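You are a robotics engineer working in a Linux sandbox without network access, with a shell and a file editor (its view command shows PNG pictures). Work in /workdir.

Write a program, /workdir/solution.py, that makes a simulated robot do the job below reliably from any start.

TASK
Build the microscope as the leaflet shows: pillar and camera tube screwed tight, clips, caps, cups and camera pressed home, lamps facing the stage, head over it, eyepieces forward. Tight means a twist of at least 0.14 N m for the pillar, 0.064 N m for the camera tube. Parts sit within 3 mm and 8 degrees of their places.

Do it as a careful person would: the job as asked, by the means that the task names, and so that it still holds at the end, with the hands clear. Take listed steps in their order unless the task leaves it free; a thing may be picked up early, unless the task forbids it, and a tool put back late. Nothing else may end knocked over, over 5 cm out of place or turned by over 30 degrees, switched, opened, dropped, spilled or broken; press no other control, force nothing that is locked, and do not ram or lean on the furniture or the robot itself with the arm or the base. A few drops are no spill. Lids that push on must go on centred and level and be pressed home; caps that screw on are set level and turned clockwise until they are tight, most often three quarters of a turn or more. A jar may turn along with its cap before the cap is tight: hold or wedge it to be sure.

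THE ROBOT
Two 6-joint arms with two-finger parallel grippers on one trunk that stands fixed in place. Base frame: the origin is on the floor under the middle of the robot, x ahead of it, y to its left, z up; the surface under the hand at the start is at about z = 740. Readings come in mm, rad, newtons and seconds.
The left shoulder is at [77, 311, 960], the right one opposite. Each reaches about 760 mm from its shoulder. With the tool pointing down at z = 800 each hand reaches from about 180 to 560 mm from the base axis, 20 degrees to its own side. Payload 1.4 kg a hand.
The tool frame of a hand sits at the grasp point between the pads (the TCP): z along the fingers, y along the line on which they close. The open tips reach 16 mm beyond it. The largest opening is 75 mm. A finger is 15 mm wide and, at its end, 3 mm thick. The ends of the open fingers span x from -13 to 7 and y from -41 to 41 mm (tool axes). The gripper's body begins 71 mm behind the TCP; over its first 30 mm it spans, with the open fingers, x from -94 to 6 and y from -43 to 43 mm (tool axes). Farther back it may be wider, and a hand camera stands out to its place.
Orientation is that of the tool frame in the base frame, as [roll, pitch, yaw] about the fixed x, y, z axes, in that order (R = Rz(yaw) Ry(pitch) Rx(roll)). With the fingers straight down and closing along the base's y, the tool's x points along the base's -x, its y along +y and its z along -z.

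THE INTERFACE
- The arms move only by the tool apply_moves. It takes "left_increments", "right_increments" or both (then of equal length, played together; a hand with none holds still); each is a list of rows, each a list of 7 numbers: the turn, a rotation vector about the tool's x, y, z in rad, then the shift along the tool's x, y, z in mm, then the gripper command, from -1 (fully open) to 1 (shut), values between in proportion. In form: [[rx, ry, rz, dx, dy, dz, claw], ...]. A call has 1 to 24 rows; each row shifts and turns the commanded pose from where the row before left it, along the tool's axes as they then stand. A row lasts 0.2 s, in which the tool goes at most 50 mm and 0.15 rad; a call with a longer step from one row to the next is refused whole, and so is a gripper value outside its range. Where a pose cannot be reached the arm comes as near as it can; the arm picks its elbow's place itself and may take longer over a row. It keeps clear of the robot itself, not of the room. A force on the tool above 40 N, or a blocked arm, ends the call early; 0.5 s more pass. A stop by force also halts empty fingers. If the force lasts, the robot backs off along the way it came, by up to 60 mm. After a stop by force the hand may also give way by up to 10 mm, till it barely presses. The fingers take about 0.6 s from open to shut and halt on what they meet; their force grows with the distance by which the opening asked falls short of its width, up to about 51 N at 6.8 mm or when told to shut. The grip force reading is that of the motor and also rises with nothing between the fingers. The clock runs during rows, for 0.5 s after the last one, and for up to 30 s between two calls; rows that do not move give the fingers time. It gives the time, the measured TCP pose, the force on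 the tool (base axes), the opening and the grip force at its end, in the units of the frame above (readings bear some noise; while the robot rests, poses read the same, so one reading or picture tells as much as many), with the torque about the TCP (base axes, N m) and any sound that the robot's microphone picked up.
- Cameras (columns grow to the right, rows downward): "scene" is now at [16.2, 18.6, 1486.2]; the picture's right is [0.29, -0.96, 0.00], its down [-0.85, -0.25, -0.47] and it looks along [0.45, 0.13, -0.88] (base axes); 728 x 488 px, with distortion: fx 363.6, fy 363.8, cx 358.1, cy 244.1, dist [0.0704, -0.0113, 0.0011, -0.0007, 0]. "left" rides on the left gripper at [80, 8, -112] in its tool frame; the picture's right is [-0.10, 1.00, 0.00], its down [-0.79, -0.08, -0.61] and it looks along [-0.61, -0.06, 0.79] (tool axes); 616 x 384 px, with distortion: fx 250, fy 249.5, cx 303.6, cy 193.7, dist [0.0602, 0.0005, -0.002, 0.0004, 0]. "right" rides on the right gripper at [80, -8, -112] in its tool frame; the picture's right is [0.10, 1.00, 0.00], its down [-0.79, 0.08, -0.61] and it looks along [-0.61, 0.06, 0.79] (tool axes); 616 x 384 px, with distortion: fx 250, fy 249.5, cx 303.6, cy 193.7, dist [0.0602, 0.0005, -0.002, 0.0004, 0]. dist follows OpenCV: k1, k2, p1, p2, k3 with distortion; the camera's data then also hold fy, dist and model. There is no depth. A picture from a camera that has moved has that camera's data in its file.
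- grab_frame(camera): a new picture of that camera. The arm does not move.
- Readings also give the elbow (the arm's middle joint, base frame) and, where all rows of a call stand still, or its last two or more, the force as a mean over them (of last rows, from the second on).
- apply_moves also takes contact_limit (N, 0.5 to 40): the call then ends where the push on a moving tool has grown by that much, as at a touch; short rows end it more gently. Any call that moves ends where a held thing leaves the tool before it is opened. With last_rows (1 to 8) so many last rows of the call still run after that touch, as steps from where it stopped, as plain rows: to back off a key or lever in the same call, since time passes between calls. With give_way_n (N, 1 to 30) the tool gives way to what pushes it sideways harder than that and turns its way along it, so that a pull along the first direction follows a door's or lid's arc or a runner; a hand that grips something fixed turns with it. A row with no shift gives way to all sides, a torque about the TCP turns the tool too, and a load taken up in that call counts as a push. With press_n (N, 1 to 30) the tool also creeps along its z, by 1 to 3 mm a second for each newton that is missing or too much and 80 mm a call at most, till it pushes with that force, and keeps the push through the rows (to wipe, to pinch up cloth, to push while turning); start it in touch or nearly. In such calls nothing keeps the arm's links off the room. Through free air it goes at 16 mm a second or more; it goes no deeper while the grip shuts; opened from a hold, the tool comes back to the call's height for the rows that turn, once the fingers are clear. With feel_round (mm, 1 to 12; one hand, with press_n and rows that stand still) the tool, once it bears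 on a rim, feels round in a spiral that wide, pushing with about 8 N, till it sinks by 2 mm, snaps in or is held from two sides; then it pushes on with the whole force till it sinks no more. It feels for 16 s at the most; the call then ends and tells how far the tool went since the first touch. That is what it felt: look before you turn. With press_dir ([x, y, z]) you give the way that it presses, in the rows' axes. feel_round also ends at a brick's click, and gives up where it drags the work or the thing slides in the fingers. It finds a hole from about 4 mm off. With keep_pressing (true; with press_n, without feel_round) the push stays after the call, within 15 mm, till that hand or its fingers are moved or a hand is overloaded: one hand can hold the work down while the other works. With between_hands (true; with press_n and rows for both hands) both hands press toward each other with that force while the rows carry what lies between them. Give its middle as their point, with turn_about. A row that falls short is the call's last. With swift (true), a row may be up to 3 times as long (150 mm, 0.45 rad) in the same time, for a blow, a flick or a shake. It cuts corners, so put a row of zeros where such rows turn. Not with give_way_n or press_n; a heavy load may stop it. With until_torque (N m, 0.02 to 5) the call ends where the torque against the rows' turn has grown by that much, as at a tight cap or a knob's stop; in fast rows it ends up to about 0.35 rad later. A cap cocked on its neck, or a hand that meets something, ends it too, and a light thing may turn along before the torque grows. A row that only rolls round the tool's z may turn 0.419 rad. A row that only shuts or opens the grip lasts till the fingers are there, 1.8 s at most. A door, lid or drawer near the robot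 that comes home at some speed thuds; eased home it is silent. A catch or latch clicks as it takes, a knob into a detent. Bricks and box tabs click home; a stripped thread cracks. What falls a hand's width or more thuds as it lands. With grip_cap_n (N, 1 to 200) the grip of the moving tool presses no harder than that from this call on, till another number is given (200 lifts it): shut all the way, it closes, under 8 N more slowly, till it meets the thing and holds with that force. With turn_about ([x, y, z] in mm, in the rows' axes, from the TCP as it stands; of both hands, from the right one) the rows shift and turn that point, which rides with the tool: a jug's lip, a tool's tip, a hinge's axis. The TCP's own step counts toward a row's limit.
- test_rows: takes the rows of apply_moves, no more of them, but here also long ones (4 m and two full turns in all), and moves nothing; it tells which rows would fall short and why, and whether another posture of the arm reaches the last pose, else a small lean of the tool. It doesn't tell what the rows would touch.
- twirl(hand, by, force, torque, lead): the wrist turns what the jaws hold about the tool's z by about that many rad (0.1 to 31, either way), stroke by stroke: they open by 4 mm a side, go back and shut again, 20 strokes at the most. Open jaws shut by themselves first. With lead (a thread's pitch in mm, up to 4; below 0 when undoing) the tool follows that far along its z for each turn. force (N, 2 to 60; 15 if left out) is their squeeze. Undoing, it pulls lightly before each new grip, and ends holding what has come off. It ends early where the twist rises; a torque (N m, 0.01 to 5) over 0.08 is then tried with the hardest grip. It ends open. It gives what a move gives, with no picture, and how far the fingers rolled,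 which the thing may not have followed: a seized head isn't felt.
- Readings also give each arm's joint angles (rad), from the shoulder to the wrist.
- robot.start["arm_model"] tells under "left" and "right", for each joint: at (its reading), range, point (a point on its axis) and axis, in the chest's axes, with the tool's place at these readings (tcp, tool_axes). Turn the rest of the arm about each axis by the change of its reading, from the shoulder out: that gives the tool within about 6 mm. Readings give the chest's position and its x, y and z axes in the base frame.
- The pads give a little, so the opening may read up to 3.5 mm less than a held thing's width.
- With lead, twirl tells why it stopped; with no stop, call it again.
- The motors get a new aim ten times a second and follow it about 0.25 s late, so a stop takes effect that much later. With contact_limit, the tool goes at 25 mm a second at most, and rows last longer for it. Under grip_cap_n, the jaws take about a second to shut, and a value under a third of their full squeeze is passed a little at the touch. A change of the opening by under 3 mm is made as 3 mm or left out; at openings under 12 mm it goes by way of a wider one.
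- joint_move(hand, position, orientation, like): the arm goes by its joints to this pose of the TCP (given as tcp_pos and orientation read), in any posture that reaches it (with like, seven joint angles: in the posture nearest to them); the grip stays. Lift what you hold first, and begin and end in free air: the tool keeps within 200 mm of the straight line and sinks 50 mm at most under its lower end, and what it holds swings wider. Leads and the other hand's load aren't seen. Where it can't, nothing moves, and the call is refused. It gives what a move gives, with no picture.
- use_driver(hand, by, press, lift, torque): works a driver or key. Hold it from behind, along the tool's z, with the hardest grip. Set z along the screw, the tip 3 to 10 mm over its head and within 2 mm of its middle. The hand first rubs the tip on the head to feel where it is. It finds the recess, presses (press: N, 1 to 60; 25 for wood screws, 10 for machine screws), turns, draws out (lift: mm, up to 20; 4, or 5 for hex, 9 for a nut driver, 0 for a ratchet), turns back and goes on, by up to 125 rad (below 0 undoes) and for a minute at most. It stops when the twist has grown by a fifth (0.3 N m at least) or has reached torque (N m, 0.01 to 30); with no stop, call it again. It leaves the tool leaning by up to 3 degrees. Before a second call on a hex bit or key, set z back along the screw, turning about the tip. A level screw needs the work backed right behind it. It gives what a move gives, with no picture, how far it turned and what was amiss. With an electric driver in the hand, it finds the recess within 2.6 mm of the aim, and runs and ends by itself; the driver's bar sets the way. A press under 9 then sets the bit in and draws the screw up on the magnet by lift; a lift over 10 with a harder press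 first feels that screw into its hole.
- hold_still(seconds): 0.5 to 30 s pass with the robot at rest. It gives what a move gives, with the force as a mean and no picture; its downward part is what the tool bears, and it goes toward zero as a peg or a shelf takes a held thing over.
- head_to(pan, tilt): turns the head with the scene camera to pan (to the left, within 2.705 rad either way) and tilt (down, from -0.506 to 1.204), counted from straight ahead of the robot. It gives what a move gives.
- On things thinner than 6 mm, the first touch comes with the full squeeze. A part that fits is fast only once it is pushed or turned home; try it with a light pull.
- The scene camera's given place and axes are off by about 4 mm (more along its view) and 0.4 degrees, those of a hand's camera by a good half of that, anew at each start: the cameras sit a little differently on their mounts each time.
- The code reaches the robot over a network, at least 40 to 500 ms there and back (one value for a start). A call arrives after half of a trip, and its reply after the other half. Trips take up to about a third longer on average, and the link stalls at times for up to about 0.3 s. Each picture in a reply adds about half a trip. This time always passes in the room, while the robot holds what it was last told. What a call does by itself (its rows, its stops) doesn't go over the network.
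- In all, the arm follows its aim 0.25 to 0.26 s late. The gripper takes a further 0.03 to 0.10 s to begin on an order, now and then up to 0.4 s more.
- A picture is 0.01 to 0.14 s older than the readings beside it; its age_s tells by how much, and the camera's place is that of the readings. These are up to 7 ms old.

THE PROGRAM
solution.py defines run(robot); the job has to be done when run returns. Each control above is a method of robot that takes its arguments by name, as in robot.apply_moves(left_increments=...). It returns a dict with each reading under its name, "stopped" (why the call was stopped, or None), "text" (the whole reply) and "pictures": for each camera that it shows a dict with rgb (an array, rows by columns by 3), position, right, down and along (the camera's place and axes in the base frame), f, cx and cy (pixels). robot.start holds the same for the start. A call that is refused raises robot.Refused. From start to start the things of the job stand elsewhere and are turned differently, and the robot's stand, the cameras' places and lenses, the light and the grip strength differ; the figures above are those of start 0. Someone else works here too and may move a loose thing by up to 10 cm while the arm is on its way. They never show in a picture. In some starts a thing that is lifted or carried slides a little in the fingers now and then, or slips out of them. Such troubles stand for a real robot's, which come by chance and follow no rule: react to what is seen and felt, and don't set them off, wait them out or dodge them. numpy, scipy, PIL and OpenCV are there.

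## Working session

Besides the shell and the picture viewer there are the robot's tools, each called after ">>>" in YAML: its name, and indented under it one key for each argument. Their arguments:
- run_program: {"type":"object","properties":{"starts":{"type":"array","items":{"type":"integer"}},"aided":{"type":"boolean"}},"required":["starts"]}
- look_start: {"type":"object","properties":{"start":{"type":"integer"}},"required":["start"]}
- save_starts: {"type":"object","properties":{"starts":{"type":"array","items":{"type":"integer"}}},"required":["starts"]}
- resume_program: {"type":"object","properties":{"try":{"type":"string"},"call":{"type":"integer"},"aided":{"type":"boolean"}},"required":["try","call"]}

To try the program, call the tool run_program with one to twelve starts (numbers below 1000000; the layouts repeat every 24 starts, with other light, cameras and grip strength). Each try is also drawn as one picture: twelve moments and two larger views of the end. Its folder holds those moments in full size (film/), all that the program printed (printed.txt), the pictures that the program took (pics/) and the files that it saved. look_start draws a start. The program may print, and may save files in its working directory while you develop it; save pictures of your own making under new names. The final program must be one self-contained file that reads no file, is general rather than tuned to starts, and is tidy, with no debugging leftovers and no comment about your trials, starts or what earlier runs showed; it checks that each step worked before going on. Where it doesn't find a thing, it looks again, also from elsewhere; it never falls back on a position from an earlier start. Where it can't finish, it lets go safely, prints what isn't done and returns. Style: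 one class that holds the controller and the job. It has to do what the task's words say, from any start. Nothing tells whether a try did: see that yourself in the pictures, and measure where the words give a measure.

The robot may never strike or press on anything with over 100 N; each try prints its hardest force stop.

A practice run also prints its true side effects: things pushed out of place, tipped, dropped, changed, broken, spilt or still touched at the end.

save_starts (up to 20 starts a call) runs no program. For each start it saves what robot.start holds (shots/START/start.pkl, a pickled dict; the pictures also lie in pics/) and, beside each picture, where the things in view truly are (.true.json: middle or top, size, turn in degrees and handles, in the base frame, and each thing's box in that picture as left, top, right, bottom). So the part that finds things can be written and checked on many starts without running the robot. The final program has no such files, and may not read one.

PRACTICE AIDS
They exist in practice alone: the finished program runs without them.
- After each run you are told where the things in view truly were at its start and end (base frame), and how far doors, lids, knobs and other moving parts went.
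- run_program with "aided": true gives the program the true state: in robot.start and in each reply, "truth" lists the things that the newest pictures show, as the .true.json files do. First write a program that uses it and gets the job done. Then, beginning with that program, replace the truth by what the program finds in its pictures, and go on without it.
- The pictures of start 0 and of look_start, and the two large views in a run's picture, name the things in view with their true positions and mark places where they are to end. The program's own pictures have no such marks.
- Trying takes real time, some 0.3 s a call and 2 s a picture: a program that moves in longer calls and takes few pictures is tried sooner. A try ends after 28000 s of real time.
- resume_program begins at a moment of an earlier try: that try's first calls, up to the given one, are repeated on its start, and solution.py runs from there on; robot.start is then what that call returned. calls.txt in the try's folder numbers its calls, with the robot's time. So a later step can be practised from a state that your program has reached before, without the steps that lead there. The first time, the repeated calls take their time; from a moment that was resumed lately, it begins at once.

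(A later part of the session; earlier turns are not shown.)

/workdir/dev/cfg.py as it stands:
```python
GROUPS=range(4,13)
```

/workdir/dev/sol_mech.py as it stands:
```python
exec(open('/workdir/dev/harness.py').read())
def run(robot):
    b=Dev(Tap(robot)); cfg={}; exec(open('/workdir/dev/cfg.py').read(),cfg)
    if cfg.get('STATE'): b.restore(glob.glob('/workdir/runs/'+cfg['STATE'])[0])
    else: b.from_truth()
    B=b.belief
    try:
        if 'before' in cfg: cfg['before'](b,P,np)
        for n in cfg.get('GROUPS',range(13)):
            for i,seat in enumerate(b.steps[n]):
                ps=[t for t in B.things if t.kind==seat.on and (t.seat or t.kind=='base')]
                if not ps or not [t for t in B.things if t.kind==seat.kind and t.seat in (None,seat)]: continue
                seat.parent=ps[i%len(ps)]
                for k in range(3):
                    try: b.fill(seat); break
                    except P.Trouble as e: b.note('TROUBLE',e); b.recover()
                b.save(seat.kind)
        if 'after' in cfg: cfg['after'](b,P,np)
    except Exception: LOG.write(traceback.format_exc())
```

```bash
cd /workdir; ls; wc -l src/*.py dev/harness.py dev/sol_mech.py dev/cfg.py
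```

```text
bak
dev
pics
runs
shots
solution.py
src
start0
tmp
   100 src/a_geometry.py
   175 src/b_shapes.py
    95 src/c_parts.py
   186 src/d_picture.py
   130 src/e_kinematics.py
   214 src/f_belief.py
   133 src/g_grips.py
   283 src/h_space.py
   236 src/k_control.py
    56 src/l_seeing.py
   329 src/m_job.py
    88 dev/harness.py
    19 dev/sol_mech.py
     1 dev/cfg.py
  2045 total
```

```bash
cd /workdir; cat src/m_job.py
```

```text
    # ------------------------------------------------------------ taking and leaving parts

    def grasp(self, part, leg, squeeze=None):
        """Takes a part with a leg's grip, after a close look at it and at what lies round it."""
        belief, hand, width = self.belief, leg.hand, min(leg.width + leg.start.spare, 75)
        self.park(OTHER[hand])
        self.claw[hand] = max(self.claw[hand], 1 - 2 * width / 75)
        self.go(hand, belief.pose(part) @ leg.take @ frame(-35 * Z))
        self.open(hand, width)
        self.review(hand, part)
        self.slide(hand, belief.pose(part) @ leg.take @ frame(-14 * Z))
        self.review(hand, part, wide=False)
        tool = belief.pose(part) @ leg.take
        self.settle(hand, tool @ frame(-5 * Z), tolerance=2.5)
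        miss = self.settle(hand, tool, tolerance=1.0 if part.shape.radius < 32 or part.kind in ("plate", "lamp") else 2.0)
        if np.linalg.norm(miss[:3]) > 5:
            raise Trouble(f"something is in the way at the {part.kind}")
        width = self.shut(hand, squeeze or SQUEEZE.get(part.kind, 50))
        self.note("grasp", part.kind, miss, width, leg.width)
        if not -4.5 < width - leg.width < 3:
            self.open(hand, leg.width + leg.start.spare)
            if part.seat is None:
                belief.loosen(part, doubt((4, 4, 1), (3, 3, 12)))
            raise Trouble(f"the {part.kind} is not in the grip")

    def hold(self, part, leg):
        """From now on a part rides with the hand whose fingers have shut on it and lined it up."""
        belief, hand = self.belief, leg.hand
        belief.hand_over(part, hand)
        part.pose = turned(part.pose, swing(part.pose[:3, :3] @ leg.grip[:3, 1], Y), apply(part.pose, leg.point))
        part.pose = shifted(part.pose, -apply(part.pose, leg.point)[1] * Y)
        part.pinched, self.gripped = leg.point, belief.width[hand]
        belief.loosen(part, belief.in_grip(part, (0.6, 20, 0.6), (20, 2, 20)))
        slopes = both(belief.pose(hand)).T @ belief.between(part, hand, apply(belief.pose(part), leg.point))
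        belief.constrain(slopes[[1, 3, 5]], np.zeros(3), np.array([0.3, 0.012, 0.012]))
        if part.kind in ("clip", "lamp"):
            roll = lever(belief.pose(part)[:3, :3] @ (part.shape.middle - leg.point))[:, 3:] @ belief.pose(part)[:3, 2]
            belief.loosen(part, np.outer(roll, roll) * (2 * DEG) ** 2)

    def pick_up(self, part, leg):
        self.grasp(part, leg)
        self.hold(part, leg)
        self.slide(leg.hand, shifted(self.belief.pose(leg.hand), leg.start.out))
        self.check_hold(part)

    def check_hold(self, part):
        share = self.look(part.holder, part)[part]
        self.note("held", share, self.belief.width[part.holder])
        if self.belief.width[part.holder] < 0.5 * self.gripped:
            raise Trouble(f"the {part.kind} has slipped out")

    def let_go(self, hand, spare):
        """Opens the fingers and draws them back."""
        tool = self.belief.pose(hand)
        self.open(hand, self.belief.width[hand] + spare + 1)
        self.withdraw(hand, -35 * tool[:3, 2], 35 * unit(Z - tool[:3, 2]), 35 * Z)

    def set_down(self, part, stop, goal):
        belief, hand = self.belief, part.holder
        self.go(hand, shifted(goal, 22 * Z) @ inverse(part.pose))
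        self.check_hold(part)
        self.review(hand)
        self.slide(hand, shifted(goal, 5 * Z) @ inverse(part.pose))
        self.settle(hand, shifted(goal, 3 * Z) @ inverse(part.pose), tolerance=2)
        low = apply(belief.pose(part), part.shape.cloud)
        low = low[low[:, 2].argmin()]
        self.dip(hand, low, Z, low[2] - TABLE + 0.5)
        pose = belief.pose(part)
        self.note("down", difference(pose, goal))
        belief.hand_over(part, None)
        belief.pin(part, frame([*pose[:2, 3], goal[2, 3]], goal[:3, :3]), np.zeros((6, 6)))
        belief.loosen(part, doubt((2.5, 2.5, 0.4), (1.5, 1.5, 5)))
        self.let_go(hand, stop.spare)
        self.review(hand, part, wide=False)

    def put_aside(self, part):
        """Lays a held part on a free place of the mat."""
        belief = self.belief
        _, stop, goal = best_goal(belief, part, table_stops(belief, Space(belief, part.holder), part))
        if stop is None:
            raise Trouble(f"there is no place to lay the {part.kind} down")
        self.set_down(part, stop, goal)

    # ------------------------------------------------------------ putting parts in

    def home(self, seat):
        return self.belief.pose(seat.parent) @ seat.pose

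    def tip(self, part):
        return apply(self.belief.pose(part), part.shape.low[2] * Z)

    def offset(self, part, seat):
        """Where a part's lower end is against where it is when home, in the seat's axes."""
        return apply(inverse(self.home(seat)), self.tip(part)) - part.shape.low[2] * Z

    def yaw(self, part, seat, folds=None):
        """By how much a part is turned from the way it has to face in its seat."""
        axes, folds = (inverse(self.home(seat)) @ self.belief.pose(part))[:3, :3], folds or (4 if part.kind == "camera" else 1)
        return wrap(folds * math.atan2(axes[1, 0] - axes[0, 1], axes[0, 0] + axes[1, 1])) / folds

    def tool_for(self, part, seat, offset, yaw=None):
        """The tool's pose that puts a held part square to its seat, by this offset in the seat's axes from home."""
        yaw = self.yaw(part, seat, 1) if yaw is None else yaw
        return self.home(seat) @ frame(offset, spin(2, yaw)) @ inverse(part.pose)

    def watch(self, part, seat, eyes, slides=True):
        shares = [self.look(eye, seat.parent, part, slides=slides) for eye in eyes]
        slopes = self.belief.between(part, seat.parent, self.tip(part))[:3]
        self.note("watch", [(s[part], s[seat.parent]) for s in shares], self.offset(part, seat), "sd", np.sqrt(np.diag(slopes @ self.belief.covariance @ slopes.T)))
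        return max(share[part] or 0 for share in shares)

    def witness(self, hand, seat):
        """Brings the other hand's camera to see a seat's mouth from the side. Gives the cameras that see it."""
        home = self.home(seat)
        mouth, axis = apply(home, (SHAPES[seat.kind].low[2] + seat.entry) * Z), home[:3, 2]
        sight = unit(mouth - apply(self.belief.pose(hand), [80, 0, -112]))
        targets = [mouth + up * axis + 6 * side for up in (1, 8, 16) for side in (X, Y, -X, -Y)]
        return [hand] if self.vantage(OTHER[hand], targets, 170, (15, 50), [sight, axis]) is None else [OTHER[hand], hand]

    def poise(self, part, seat, spot, yaw):
        """Holds a part where a dip of the shoulder takes it to this spot at its seat's mouth."""
        hand, home = part.holder, self.home(seat)
        fall = self.fall(hand, self.tip(part))
        offset = np.append(spot, seat.entry) + 3.2 * (fall @ home[:3, :3]) / (fall @ home[:3, 2])
        miss = self.settle(hand, self.tool_for(part, seat, offset, yaw), apply(home, offset + part.shape.low[2] * Z),
                           unit(fall), 0.55 * seat.catch)
        self.note("poised", spot, miss)

    def push(self, part, seat, forces):
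        """Pushes a held part toward its seat with one force after another. Gives how far it still is from home."""
        tool = self.tool_for(part, seat, self.offset(part, seat) * Z)
        self.bear(part.holder, [tool] * len(forces), self.tip(part), -np.outer(forces, self.home(seat)[:3, 2]))
        self.note("push", forces[-1], self.offset(part, seat), np.array(self.reply[part.holder + "_wrist_force"]))
        return self.offset(part, seat)[2]

    def enter(self, part, seat, yaw):
        """Brings a held part into the mouth of its seat, trying spot after spot round where it is seen."""
        hand, axis = part.holder, self.home(seat)[:3, 2]
        self.go(hand, self.tool_for(part, seat, (seat.entry + 14) * Z, yaw))
        self.check_hold(part)
        eyes = self.witness(hand, seat)
        self.slide(hand, self.tool_for(part, seat, (seat.entry + 7) * Z, yaw), 4)
        for count, spot in enumerate(PECKS):
            if count % 3 == 0:
                self.watch(part, seat, eyes)
            self.poise(part, seat, spot * seat.catch, yaw)
            self.dip(hand, self.tip(part), axis, self.offset(part, seat)[2] - seat.entry + min(seat.free, 2.8))
            self.note("dipped", seat.entry, self.offset(part, seat))
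            if seat.drop or self.push(part, seat, [1, 2, 3, 3]) < seat.entry - 0.55 * seat.free:
                self.watch(part, seat, eyes, slides=not seat.drop)
                if seat.drop or self.offset(part, seat)[2] < seat.entry - 0.4 * seat.free:
                    return
            self.push(part, seat, [1, 0])
            self.dip(hand, self.tip(part), axis, self.offset(part, seat)[2] - seat.entry - 3)
        raise Trouble(f"the {part.kind} does not go in")

    def lower(self, part, seat, yaw):
        """Slides a held part down to its seat, pushing harder while it sticks."""
        height, force = self.offset(part, seat)[2], 2.0
        while height > 1.2 and force < 15:
            heights = np.linspace(height, max(height - 30, -0.5), 3 + int(min(height, 30) / 5))
            path = [self.tool_for(part, seat, h * Z, yaw) for h in heights]
            self.bear(part.holder, path, self.tip(part), -force * self.home(seat)[:3, 2])
            height, before = self.offset(part, seat)[2], height
            force += 3 if height > (before + heights[-1]) / 2 else 0
            self.note("lowered", force, self.offset(part, seat), np.array(self.reply[part.holder + "_wrist_force"]))
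        self.push(part, seat, [force, force + 1, force + 1])
        return self.push(part, seat, [force / 2, 0])

    def press(self, part, seat):
        """Presses a held part toward its seat, harder and harder, till it is heard to snap in."""
        self.heard.clear()
        before = 3
        for force in range(6, 31, 3):
            self.push(part, seat, np.linspace(before, force, 4)[1:])
            before = force
            if any("snap" in sound or "click" in sound for sound in self.heard):
                seat.fast = True
                break
        self.push(part, seat, np.linspace(before, 0, 5)[1:])

    def leave(self, part, seat, height):
        """Lets go of a part that is in its seat, this far from home, and sees that it stays there."""
        belief, hand = self.belief, part.holder
        pose = seat.pose @ frame(height * Z, spin(2, self.yaw(part, seat, 1) * (part.kind in SWIVELS)))
        part.holder, part.seat, seat.part = seat.parent, seat, part
        belief.pin(part, pose, doubt((0.4, 0.4, 0.4 if seat.fast else 1.5), (seat.lean, seat.lean, 3 * (part.kind in SWIVELS))))
        self.let_go(hand, 7)
        self.confirm(part, seat, hand)

    def confirm(self, part, seat, hand):
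        share = self.watch(part, seat, [hand])
        self.note("tilt", angle(part.pose[:3, 2], seat.pose[:3, 2]) / DEG, "yaw", self.yaw(part, seat) / DEG)

    def bring(self, part, seat):
        """Takes a loose part to its seat, by way of the table where the grip has to change, and puts it in."""
        belief = self.belief
        for _ in range(5):
            cost, legs = plan(belief, part, seat)
            self.note("plan", part.kind, cost, [(leg.hand, np.degrees(angle((leg.goal @ leg.grip)[:3, 2], -Z))) for leg in legs])
            if not legs:
                raise Trouble(f"no hand reaches the {part.kind} and its seat")
            leg = legs[0]
            self.pick_up(part, leg)
            _, stop, goal = best_goal(belief, part, seat_stops(belief, Space(belief, leg.hand), seat) if leg.end.seated else [leg.end])
            if stop is None:
                self.put_aside(part)
            elif stop.seated:
                break
            else:
                self.set_down(part, stop, goal)
        else:
            raise Trouble(f"the {part.kind} cannot be taken the right way")
        yaw, height = rotvec(inverse(self.home(seat)) @ goal)[2], 0.0
        self.enter(part, seat, yaw)
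        self.park(OTHER[leg.hand])
        if seat.fit == "press":
            self.press(part, seat)
        elif seat.fit == "screw":
            height = SCREWS[part.kind].turns * SCREWS[part.kind].lead
            self.push(part, seat, [4, 4, 2, 0])
        elif not seat.drop:
            self.lower(part, seat, yaw)
        self.leave(part, seat, height)

    # ------------------------------------------------------------ turning parts in their seats

    def take_to_turn(self, part, yaw, squeeze=None):
        """Grips a seated part for turning it. Gives the leg, the part's axis as a pose at the pads, and the tool's arc."""
        found = best_stroke(self.belief, part, yaw)
        if found is None:
            raise Trouble(f"no hand can turn the {part.kind}")
        leg, stroke = found
        self.note("stroke", part.kind, leg.hand, yaw / DEG, stroke / DEG, angle((self.belief.pose(part) @ leg.take)[:3, 2], -Z) / DEG, leg.point)
        self.grasp(part, leg, squeeze)
        return leg, self.belief.pose(part) @ frame(leg.point[2] * Z), stroke

    def arc(self, tool, pivot, yaw):
        shares = np.linspace(0, 1, math.ceil(abs(yaw) / 0.125) + 2)
        return [turned(tool, share * yaw * pivot[:3, 2], pivot[:3, 3]) for share in shares]

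    def screw(self, part, seat):
        """Turns a part clockwise, stroke by stroke, till the pads slip on it at a twist well above the one asked for."""
        belief, thread = self.belief, SCREWS[part.kind]
        leg, pivot, stroke = self.take_to_turn(part, -200 * DEG, thread.squeeze)
        hand, down = leg.hand, -pivot[:3, 2]
        arc = self.arc(belief.pose(hand), pivot, stroke)
        while True:
            twists = []
            for half in (arc[:len(arc) // 2], arc[len(arc) // 2:]):
                self.bear(hand, [belief.pose(hand), *half, half[-1], half[-1]], pivot[:3, 3], thread.press * down)
                twists.append(-self.twist(hand, pivot))
            self.bear(hand, [belief.pose(hand)] * 2, pivot[:3, 3], np.zeros(3))
            part.turns -= stroke / (2 * math.pi)
            self.note("twist", twists, part.turns, self.spy(hand))
            seat.fast = np.mean(twists) > thread.twist and part.turns > 0.7 * thread.turns
            if seat.fast or part.turns > thread.turns + 2.5:
                break
            self.open(hand, leg.width + 12)
            self.follow(hand, [self.reading(hand, tool) for tool in [*arc[::-3], arc[0]]], 45)
            self.shut(hand, thread.squeeze)
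        belief.pin(part, seat.pose, doubt((0.3, 0.3, 0.3 if seat.fast else 2), (seat.lean, seat.lean, 0)))
        if seat.parent.kind in SWIVELS:
            self.unsettle(seat.parent, 10)
        self.let_go(hand, 9)
        self.confirm(part, seat, hand)
        if not seat.fast:
            raise Trouble(f"the {part.kind} does not get tight")

    def unsettle(self, part, degrees, yaw=0.0):
        """Allows that a seated part has turned about its axis by about this angle."""
        part.pose = about_z(part.pose, yaw)
        span = self.belief.span(part)
        self.belief.covariance[span, span] += doubt(0.15, (0.3 * part.seat.lean, 0.3 * part.seat.lean, degrees))

    def swivel(self, part, seat):
        """Turns a seated part till it faces as it should."""
        belief = self.belief
        for _ in range(6):
            if abs(self.yaw(part, seat)) < ASKEW[part.kind]:
                return
            leg, pivot, stroke = self.take_to_turn(part, -self.yaw(part, seat))
            hand, tool = leg.hand, belief.pose(leg.hand)
            stroke = min(stroke, -self.yaw(part, seat), key=abs) if abs(stroke) > 20 * DEG else -self.yaw(part, seat)
            done = aim = 0.0
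            for _ in range(4):
                arc = self.arc(turned(tool, done * pivot[:3, 2], pivot[:3, 3]), pivot, aim + stroke - 2 * done)
                aim += stroke - done
                self.bear(hand, arc + arc[-1:], pivot[:3, 3], -0.5 * pivot[:3, 2])
                done = rotvec(belief.pose(hand) @ inverse(tool)) @ pivot[:3, 2]
                self.note("swivel", stroke / DEG, done / DEG, self.twist(hand, pivot))
                if abs(stroke - done) < 0.4 * ASKEW[part.kind]:
                    break
            self.bear(hand, [belief.pose(hand)] * 2, pivot[:3, 3], np.zeros(3))
            self.unsettle(part, 2 + abs(done) / DEG / 15, done)
            self.let_go(hand, 9)
            self.confirm(part, seat, hand)
        raise Trouble(f"the {part.kind} does not face the right way")

    # ------------------------------------------------------------ the job

    def recover(self):
        """Frees both hands after a step that has not worked."""
        belief = self.belief
        for hand in sorted(SIDE, key=lambda hand: belief.held(hand) is not None):
            part = belief.held(hand)
            if part and belief.width[hand] < 0.5 * self.gripped:
                self.lose(part)
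            elif part:
                self.withdraw(hand, 25 * Z, 45 * Z)
                self.put_aside(part)
            if min(Space(belief, hand).clearance(belief.posture(hand), belief.width[hand])) < 10:
                self.let_go(hand, 8 * (self.claw[hand] == 1))
            self.park(hand)

    def fill(self, seat):
        """Gets one seat's part in, fast and facing the right way."""
        if seat.part is None:
            parts = [thing for thing in self.belief.things if thing.kind == seat.kind and thing.seat is None]
            self.bring(min(parts, key=lambda part: plan(self.belief, part, seat)[0] if len(parts) > 1 else 0), seat)
        if seat.fit == "screw" and not seat.fast:
            self.screw(seat.part, seat)
        if seat.kind in SWIVELS:
            self.swivel(seat.part, seat)

    def note(self, *words):
        pass
```

```bash
cd /workdir; cat src/k_control.py
```

```text
# ---------------------------------------------------------------- the controller and the job

STIFFNESS = np.array([80, 78, 80, 20, 10, 10.0])
FRICTION = np.array([4.3, 4.3, 4.3, 5.5, 6, 6.5]) * 1e-3
PECKS = [np.zeros(2)] + [r * np.array([math.cos(a), math.sin(a)]) for r, count in ((1.4, 6), (2.7, 11))
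                         for a in np.arange(count) * 2 * math.pi / count * (1 + 4 * (count == 11))]
SQUEEZE = {"filter": 12, "plate": 15, "cap": 35, "cup": 15, "eyepiece": 30, "sleeve": 25, "tube": 30}
SCREWS = {"pillar": SimpleNamespace(squeeze=35, press=2, twist=0.21, turns=4, lead=1.5),
          "tube": SimpleNamespace(squeeze=16, press=6, twist=0.15, turns=3, lead=1.0)}
ASKEW = {"clip": 4 * DEG, "lamp": 4 * DEG, "arm": 1.3 * DEG, "head": 3 * DEG, "camera": 5 * DEG}


class Trouble(Exception):
    """A step has not worked."""


class Builder:
    """Builds the microscope."""

    def __init__(self, robot):
        self.robot, self.belief = robot, Belief()
        self.aim = {hand: tool_pose(robot.start, hand) for hand in SIDE}
        self.claw = {hand: -1.0 for hand in SIDE}
        self.drift = {hand: 20 for hand in SIDE}
        self.steps, self.heard = leaflet_steps(), []
        self.take(robot.start)

    # ------------------------------------------------------------ moving the arms

    def take(self, reply):
        self.reply = reply
        self.heard += [line for line in reply["text"].splitlines() if line.startswith("heard")]
        for hand in SIDE:
            self.belief.take_reading(hand, joint_angles(reply, hand), reply[hand + "_width"])

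    def play(self, hand, aims, **options):
        """Commands one posture after another, counted as the joints read."""
        rows, last = [], self.aim[hand]
        for aim in forward(hand, aims):
            step = difference(aim, last)
            count = int(max(np.linalg.norm(step[:3]) / 48, np.linalg.norm(step[3:]) / 0.14)) + 1
            rows += [nudged(last, step * (i + 1) / count) for i in range(count)]
            last = aim
        for first in range(0, len(rows), 24):
            poses = [self.aim[hand]] + rows[first:first + 24]
            steps = [inverse(a) @ b for a, b in zip(poses, poses[1:])]
            increments = [[*rotvec(step).tolist(), *step[:3, 3].tolist(), self.claw[hand]] for step in steps]
            self.take(self.robot.apply_moves(**{hand + "_increments": increments}, **options))
            self.aim[hand], self.drift[hand] = poses[-1], self.drift[hand] + 1
            if self.reply["stopped"] or "commanded pose" in self.reply["text"]:
                self.aim[hand], self.belief.push[hand] = tool_pose(self.reply, hand), np.zeros(6)
                self.drift[hand] += 20
                raise Trouble(f"the {hand} arm stopped: {self.reply['stopped'] or 'out of reach'}")

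    def lead(self, hand, read):
        """By how much the command has to lead an arm's joints for its load."""
        return (burden(hand, read) - burden(hand, read, self.belief.load(hand))) / STIFFNESS

    def friction(self, hand, read):
        """By how much friction holds an arm's joints back from their command."""
        return FRICTION + 0.08 * np.abs(self.belief.torques(hand, read)) / STIFFNESS

    def follow(self, hand, path, speed=36):
        """Eases the joints through these readings, with the command ahead by what friction will hold back."""
        start, friction = self.belief.read[hand], self.friction(hand, path[-1])
        path = np.vstack([start, path])
        path = np.vstack([start] + [np.linspace(a, b, 2 + int(np.abs(b - a).max() / 0.1))[1:] for a, b in zip(path, path[1:])])
        tools = forward(hand, path)
        steps = np.array([difference(b, a) for a, b in zip(tools, tools[1:])])
        far = np.maximum(np.linalg.norm(steps[:, :3], axis=1), 330 * np.linalg.norm(steps[:, 3:], axis=1)) + 1e-6
        rows = far.sum() / speed
        count = math.ceil(min(rows + 5, 4 + 6 * rows))
        tick = np.arange(count) + 1.0
        pace = np.minimum(1, np.minimum(tick / 3, ((count + 1 - tick) / 5) ** 1.6))
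        marks, along = np.cumsum(pace) / pace.sum() * far.sum(), np.append(0, np.cumsum(far))
        wanted = np.column_stack([np.interp(marks, along, joint) for joint in path.T])
        lead, end_lead = self.lead(hand, start), self.lead(hand, path[-1])
        lag = backward(hand, self.aim[hand]) - start - lead - self.belief.push[hand] / STIFFNESS
        way, aims = np.clip(lag / friction, -1, 1), []
        for i, (before, row) in enumerate(zip(np.vstack([start, wanted]), wanted)):
            coming = wanted[min(i + 2, count - 1)] - before
            way = np.where(np.abs(coming) > 0.0015, np.clip(way + np.sign(coming), -1, 1), way)
            aims.append(row + lead + (end_lead - lead) * marks[i] / marks[-1] + friction * way)
        self.belief.push[hand] = np.zeros(6)
        self.play(hand, np.array(aims))

    def reading(self, hand, tool):
        """What an arm's joints read when its tool truly has this pose."""
        joints = backward(hand, inverse(self.belief.foot(hand)) @ tool)
        return joints - self.belief.bend(hand, joints - self.belief.bend(hand, joints))

    def load(self, hand):
        part = self.belief.held(hand)
        return part and (part.shape, part.pose)

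    def anchor(self, hand):
        """Commands the present pose outright now and then, since a long chain of increments drifts."""
        belief, aim = self.belief, self.aim[hand]
        if self.drift[hand] > 12 and min(Space(belief, hand).clearance(belief.posture(hand), belief.width[hand], self.load(hand))) > 8:
            self.take(self.robot.joint_move(hand=hand, position=aim[:3, 3].tolist(), like=list(self.reply[hand + "_joint angles"]),
                                            orientation=Rotation.from_matrix(aim[:3, :3]).as_euler("xyz").tolist()))
            self.drift[hand] = 0

    def travel(self, hand, posture):
        """Goes to a posture by a way that is free."""
        belief = self.belief
        route = Space(belief, hand).route(belief.posture(hand), posture, belief.width[hand], self.load(hand))
        if route is None:
            raise Trouble(f"the {hand} arm finds no free way")
        self.anchor(hand)
        self.follow(hand, [joints - belief.bend(hand, joints) for joints in route], 36 if belief.held(hand) is None else 28)
        self.anchor(hand)

    def go(self, hand, tool):
        self.travel(hand, Space(self.belief, hand).postures(tool))

    def slide(self, hand, tool, speed=8):
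        """Takes the tool to a pose along a straight line."""
        start = self.belief.pose(hand)
        step = difference(tool, start)
        shares = np.linspace(0, 1, 2 + int(np.linalg.norm(step[:3]) / 15))[1:]
        path = np.array([self.reading(hand, nudged(start, share * step)) for share in shares])
        if slack(path).min() < -0.02:
            raise Trouble(f"the {hand} arm cannot reach")
        self.follow(hand, path, speed)

    def withdraw(self, hand, *steps):
        """Shifts the tool by the first of these steps, or of their halves, that the arm reaches and that leaves most room."""
        belief, space = self.belief, Space(self.belief, hand)
        tools = np.array([[shifted(belief.pose(hand), share * scale * step) for share in (0.25, 0.5, 1)]
                          for scale in (1, 0.5) for step in steps])
        postures = space.postures(tools)
        room = np.minimum(*space.clearance(postures, belief.width[hand], self.load(hand)))
        merit = np.minimum(room.min(1), 0) + 0.05 * np.minimum(room[:, -1], 10) - 0.4 * np.arange(len(tools))
        self.slide(hand, tools[(merit - 100 * (space.slack(postures).min(1) < 0)).argmax(), -1], 12)

    def settle(self, hand, tool, point=None, loose=None, tolerance=0.8):
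        """Brings a point that rides with the tool to where it is at this pose, less exactly along the loose direction.

        The last millimetres are left to the wrist, and to the joints that friction lets go on the way they went."""
        point = tool[:3, 3] if point is None else point
        weigh, strain = np.eye(6) * [1, 1, 1, 55, 55, 55], 0
        if loose is not None:
            weigh[:3, :3] -= 0.8 * np.outer(loose, loose)
        for _ in range(9 if loose is None else 14):
            read, friction = self.belief.read[hand], self.friction(hand, self.belief.read[hand])
            moves = weigh @ both(self.belief.foot(hand)) @ lever(point - tool[:3, 3]) @ jacobian(hand, self.belief.posture(hand))
            miss = weigh @ lever(point - tool[:3, 3]) @ difference(tool, self.belief.pose(hand))
            if np.linalg.norm(miss[:3]) < tolerance and np.linalg.norm(miss[3:]) < 1.1 * tolerance:
                break
            aim = backward(hand, self.aim[hand])
            strain = strain + miss[:3]
            if np.linalg.norm(strain) > 24:
                break
            way = np.clip((aim - read - self.lead(hand, read)) / friction, -1, 1)
            jump = np.linalg.norm(moves, axis=0) * friction * 0.2
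            choices = []
            for free in (np.array([*arm, 1, 1, 1], bool) for arm in np.ndindex(2, 2, 2)):
                turn = np.zeros(6)
                turn[free] = np.linalg.lstsq(moves[:, free], miss, rcond=None)[0]
                risk = (jump * free * np.where(turn * way > 0, 0.7, 1.5))
                choices.append((np.sum((moves @ turn - miss) ** 2) + risk @ risk, turn))
            turn = min(choices, key=lambda choice: choice[0])[1]
            turn *= np.abs(turn) * np.linalg.norm(moves, axis=0) > 0.25
            back = friction * (np.sign(turn) * np.maximum(0.6 - way * np.sign(turn), 0) - 0.8 * way * (turn == 0))
            self.play(hand, aim + np.outer([0.6, 1, 1, 1], back) + np.outer([0.1, 0.45, 0.75, 0.9], turn))
        return (lever(point - tool[:3, 3]) @ difference(tool, self.belief.pose(hand)))

    def fall(self, hand, point):
        """The step of a point that rides with the tool when the shoulder alone lowers it by a radian."""
        return self.belief.foot(hand)[:3, :3] @ jacobian(hand, self.belief.posture(hand), apply(inverse(self.belief.foot(hand)), point))[:3, 1]

    def dip(self, hand, point, axis, depth):
        """Moves a point that rides with the tool against an axis by the shoulder alone, which makes for a sure path.

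        Friction holds the other joints. If the point meets something, it bears on it with a few newtons."""
        read, aim = self.belief.read[hand], backward(hand, self.aim[hand])
        inside, rest, way = apply(inverse(self.belief.pose(hand)), point), read + self.lead(hand, read), np.sign(depth)
        end = rest[1] + way * self.friction(hand, read)[1] - depth / (self.fall(hand, point) @ axis)
        aims = np.tile((aim + rest) / 2, (4, 1))
        for extra in (0, 0.005, 0.010, 0.016):
            aims[:, 1] = np.linspace(backward(hand, self.aim[hand])[1], end + way * extra, 5)[1:]
            self.play(hand, aims)
            if way * ((point - apply(self.belief.pose(hand), inside)) @ axis - depth) > -0.6:
                break

    def bear(self, hand, path, point, forces, **options):
        """Runs through tool poses while a point that rides with the tool pushes with these forces, one for each."""
        belief = self.belief
        inside, aims, last, way = apply(inverse(belief.pose(hand)), point), [], belief.read[hand], np.zeros(6)
        belief.push[hand] = np.zeros(6)
        for tool, force in zip(path, np.broadcast_to(forces, (len(path), 3))):
            read = self.reading(hand, tool)
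            push = jacobian(hand, read, apply(forward(hand, read), inside))[:3].T @ force * 1e-3
            way = np.where(np.abs(read - last) > 0.002, np.sign(read - last), way) * bool(aims)
            way[1] = way[1] or 0.8 * np.clip(push[1] / 0.5, -1, 1)
            give = 1 / STIFFNESS + belief.errors[belief.span(hand, FLEX)]
            aims.append(read + self.lead(hand, read) + push * give + way * self.friction(hand, read))
            last = read
        belief.push[hand] = push
        self.play(hand, np.array(aims), **options)

    def stir(self, hand, tool, point, axis, force, reach, done=lambda: False):
        """Pushes a point against an axis and drives it round in growing circles, till done or till they reach so far."""
        inside, across = apply(inverse(self.belief.pose(hand)), point), unit(cross(axis, [1, 0.3, 0]))
        circle = np.array([rot(a * axis) @ across for a in np.arange(1, 11) * math.pi / 5])
        side, middle = 0.3 * force, point
        while side < 1.6 * force + 2 and not done():
            now = apply(self.belief.pose(hand), inside)
            there = shifted(tool, (now - apply(tool, inside)) @ axis * axis)
            self.bear(hand, [there] * 10, now, side * circle - force * axis)
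            gone = np.linalg.norm(cross(apply(self.belief.pose(hand), inside) - middle, axis))
            self.note("stir", side, apply(self.belief.pose(hand), inside) - middle, np.array(self.reply[hand + "_wrist_force"]))
            if gone > reach:
                break
            side += 0.5 if gone < 0.4 else 0.25

    def twist(self, hand, pose):
        """The torque in N m that a tool gives about the z axis of a pose."""
        arm = (self.belief.pose(hand)[:3, 3] - pose[:3, 3]) * 1e-3
        return -(self.reply[hand + "_wrist_torque"] + cross(arm, self.reply[hand + "_wrist_force"])) @ pose[:3, 2]

    def open(self, hand, width):
        self.claw[hand] = 1 - 2 * min(width, 75) / 75
        if abs(self.belief.width[hand] - min(width, 75)) > 1.5:
            self.play(hand, np.tile(backward(hand, self.aim[hand]), (3, 1)))

    def shut(self, hand, force):
        self.claw[hand] = 1.0
        self.play(hand, np.tile(backward(hand, self.aim[hand]), (3, 1)), grip_cap_n=force)
        return self.belief.width[hand]

    def park(self, hand):
        if np.abs(self.belief.read[hand] - PARK).max() > 0.2:
            self.travel(hand, PARK)
```

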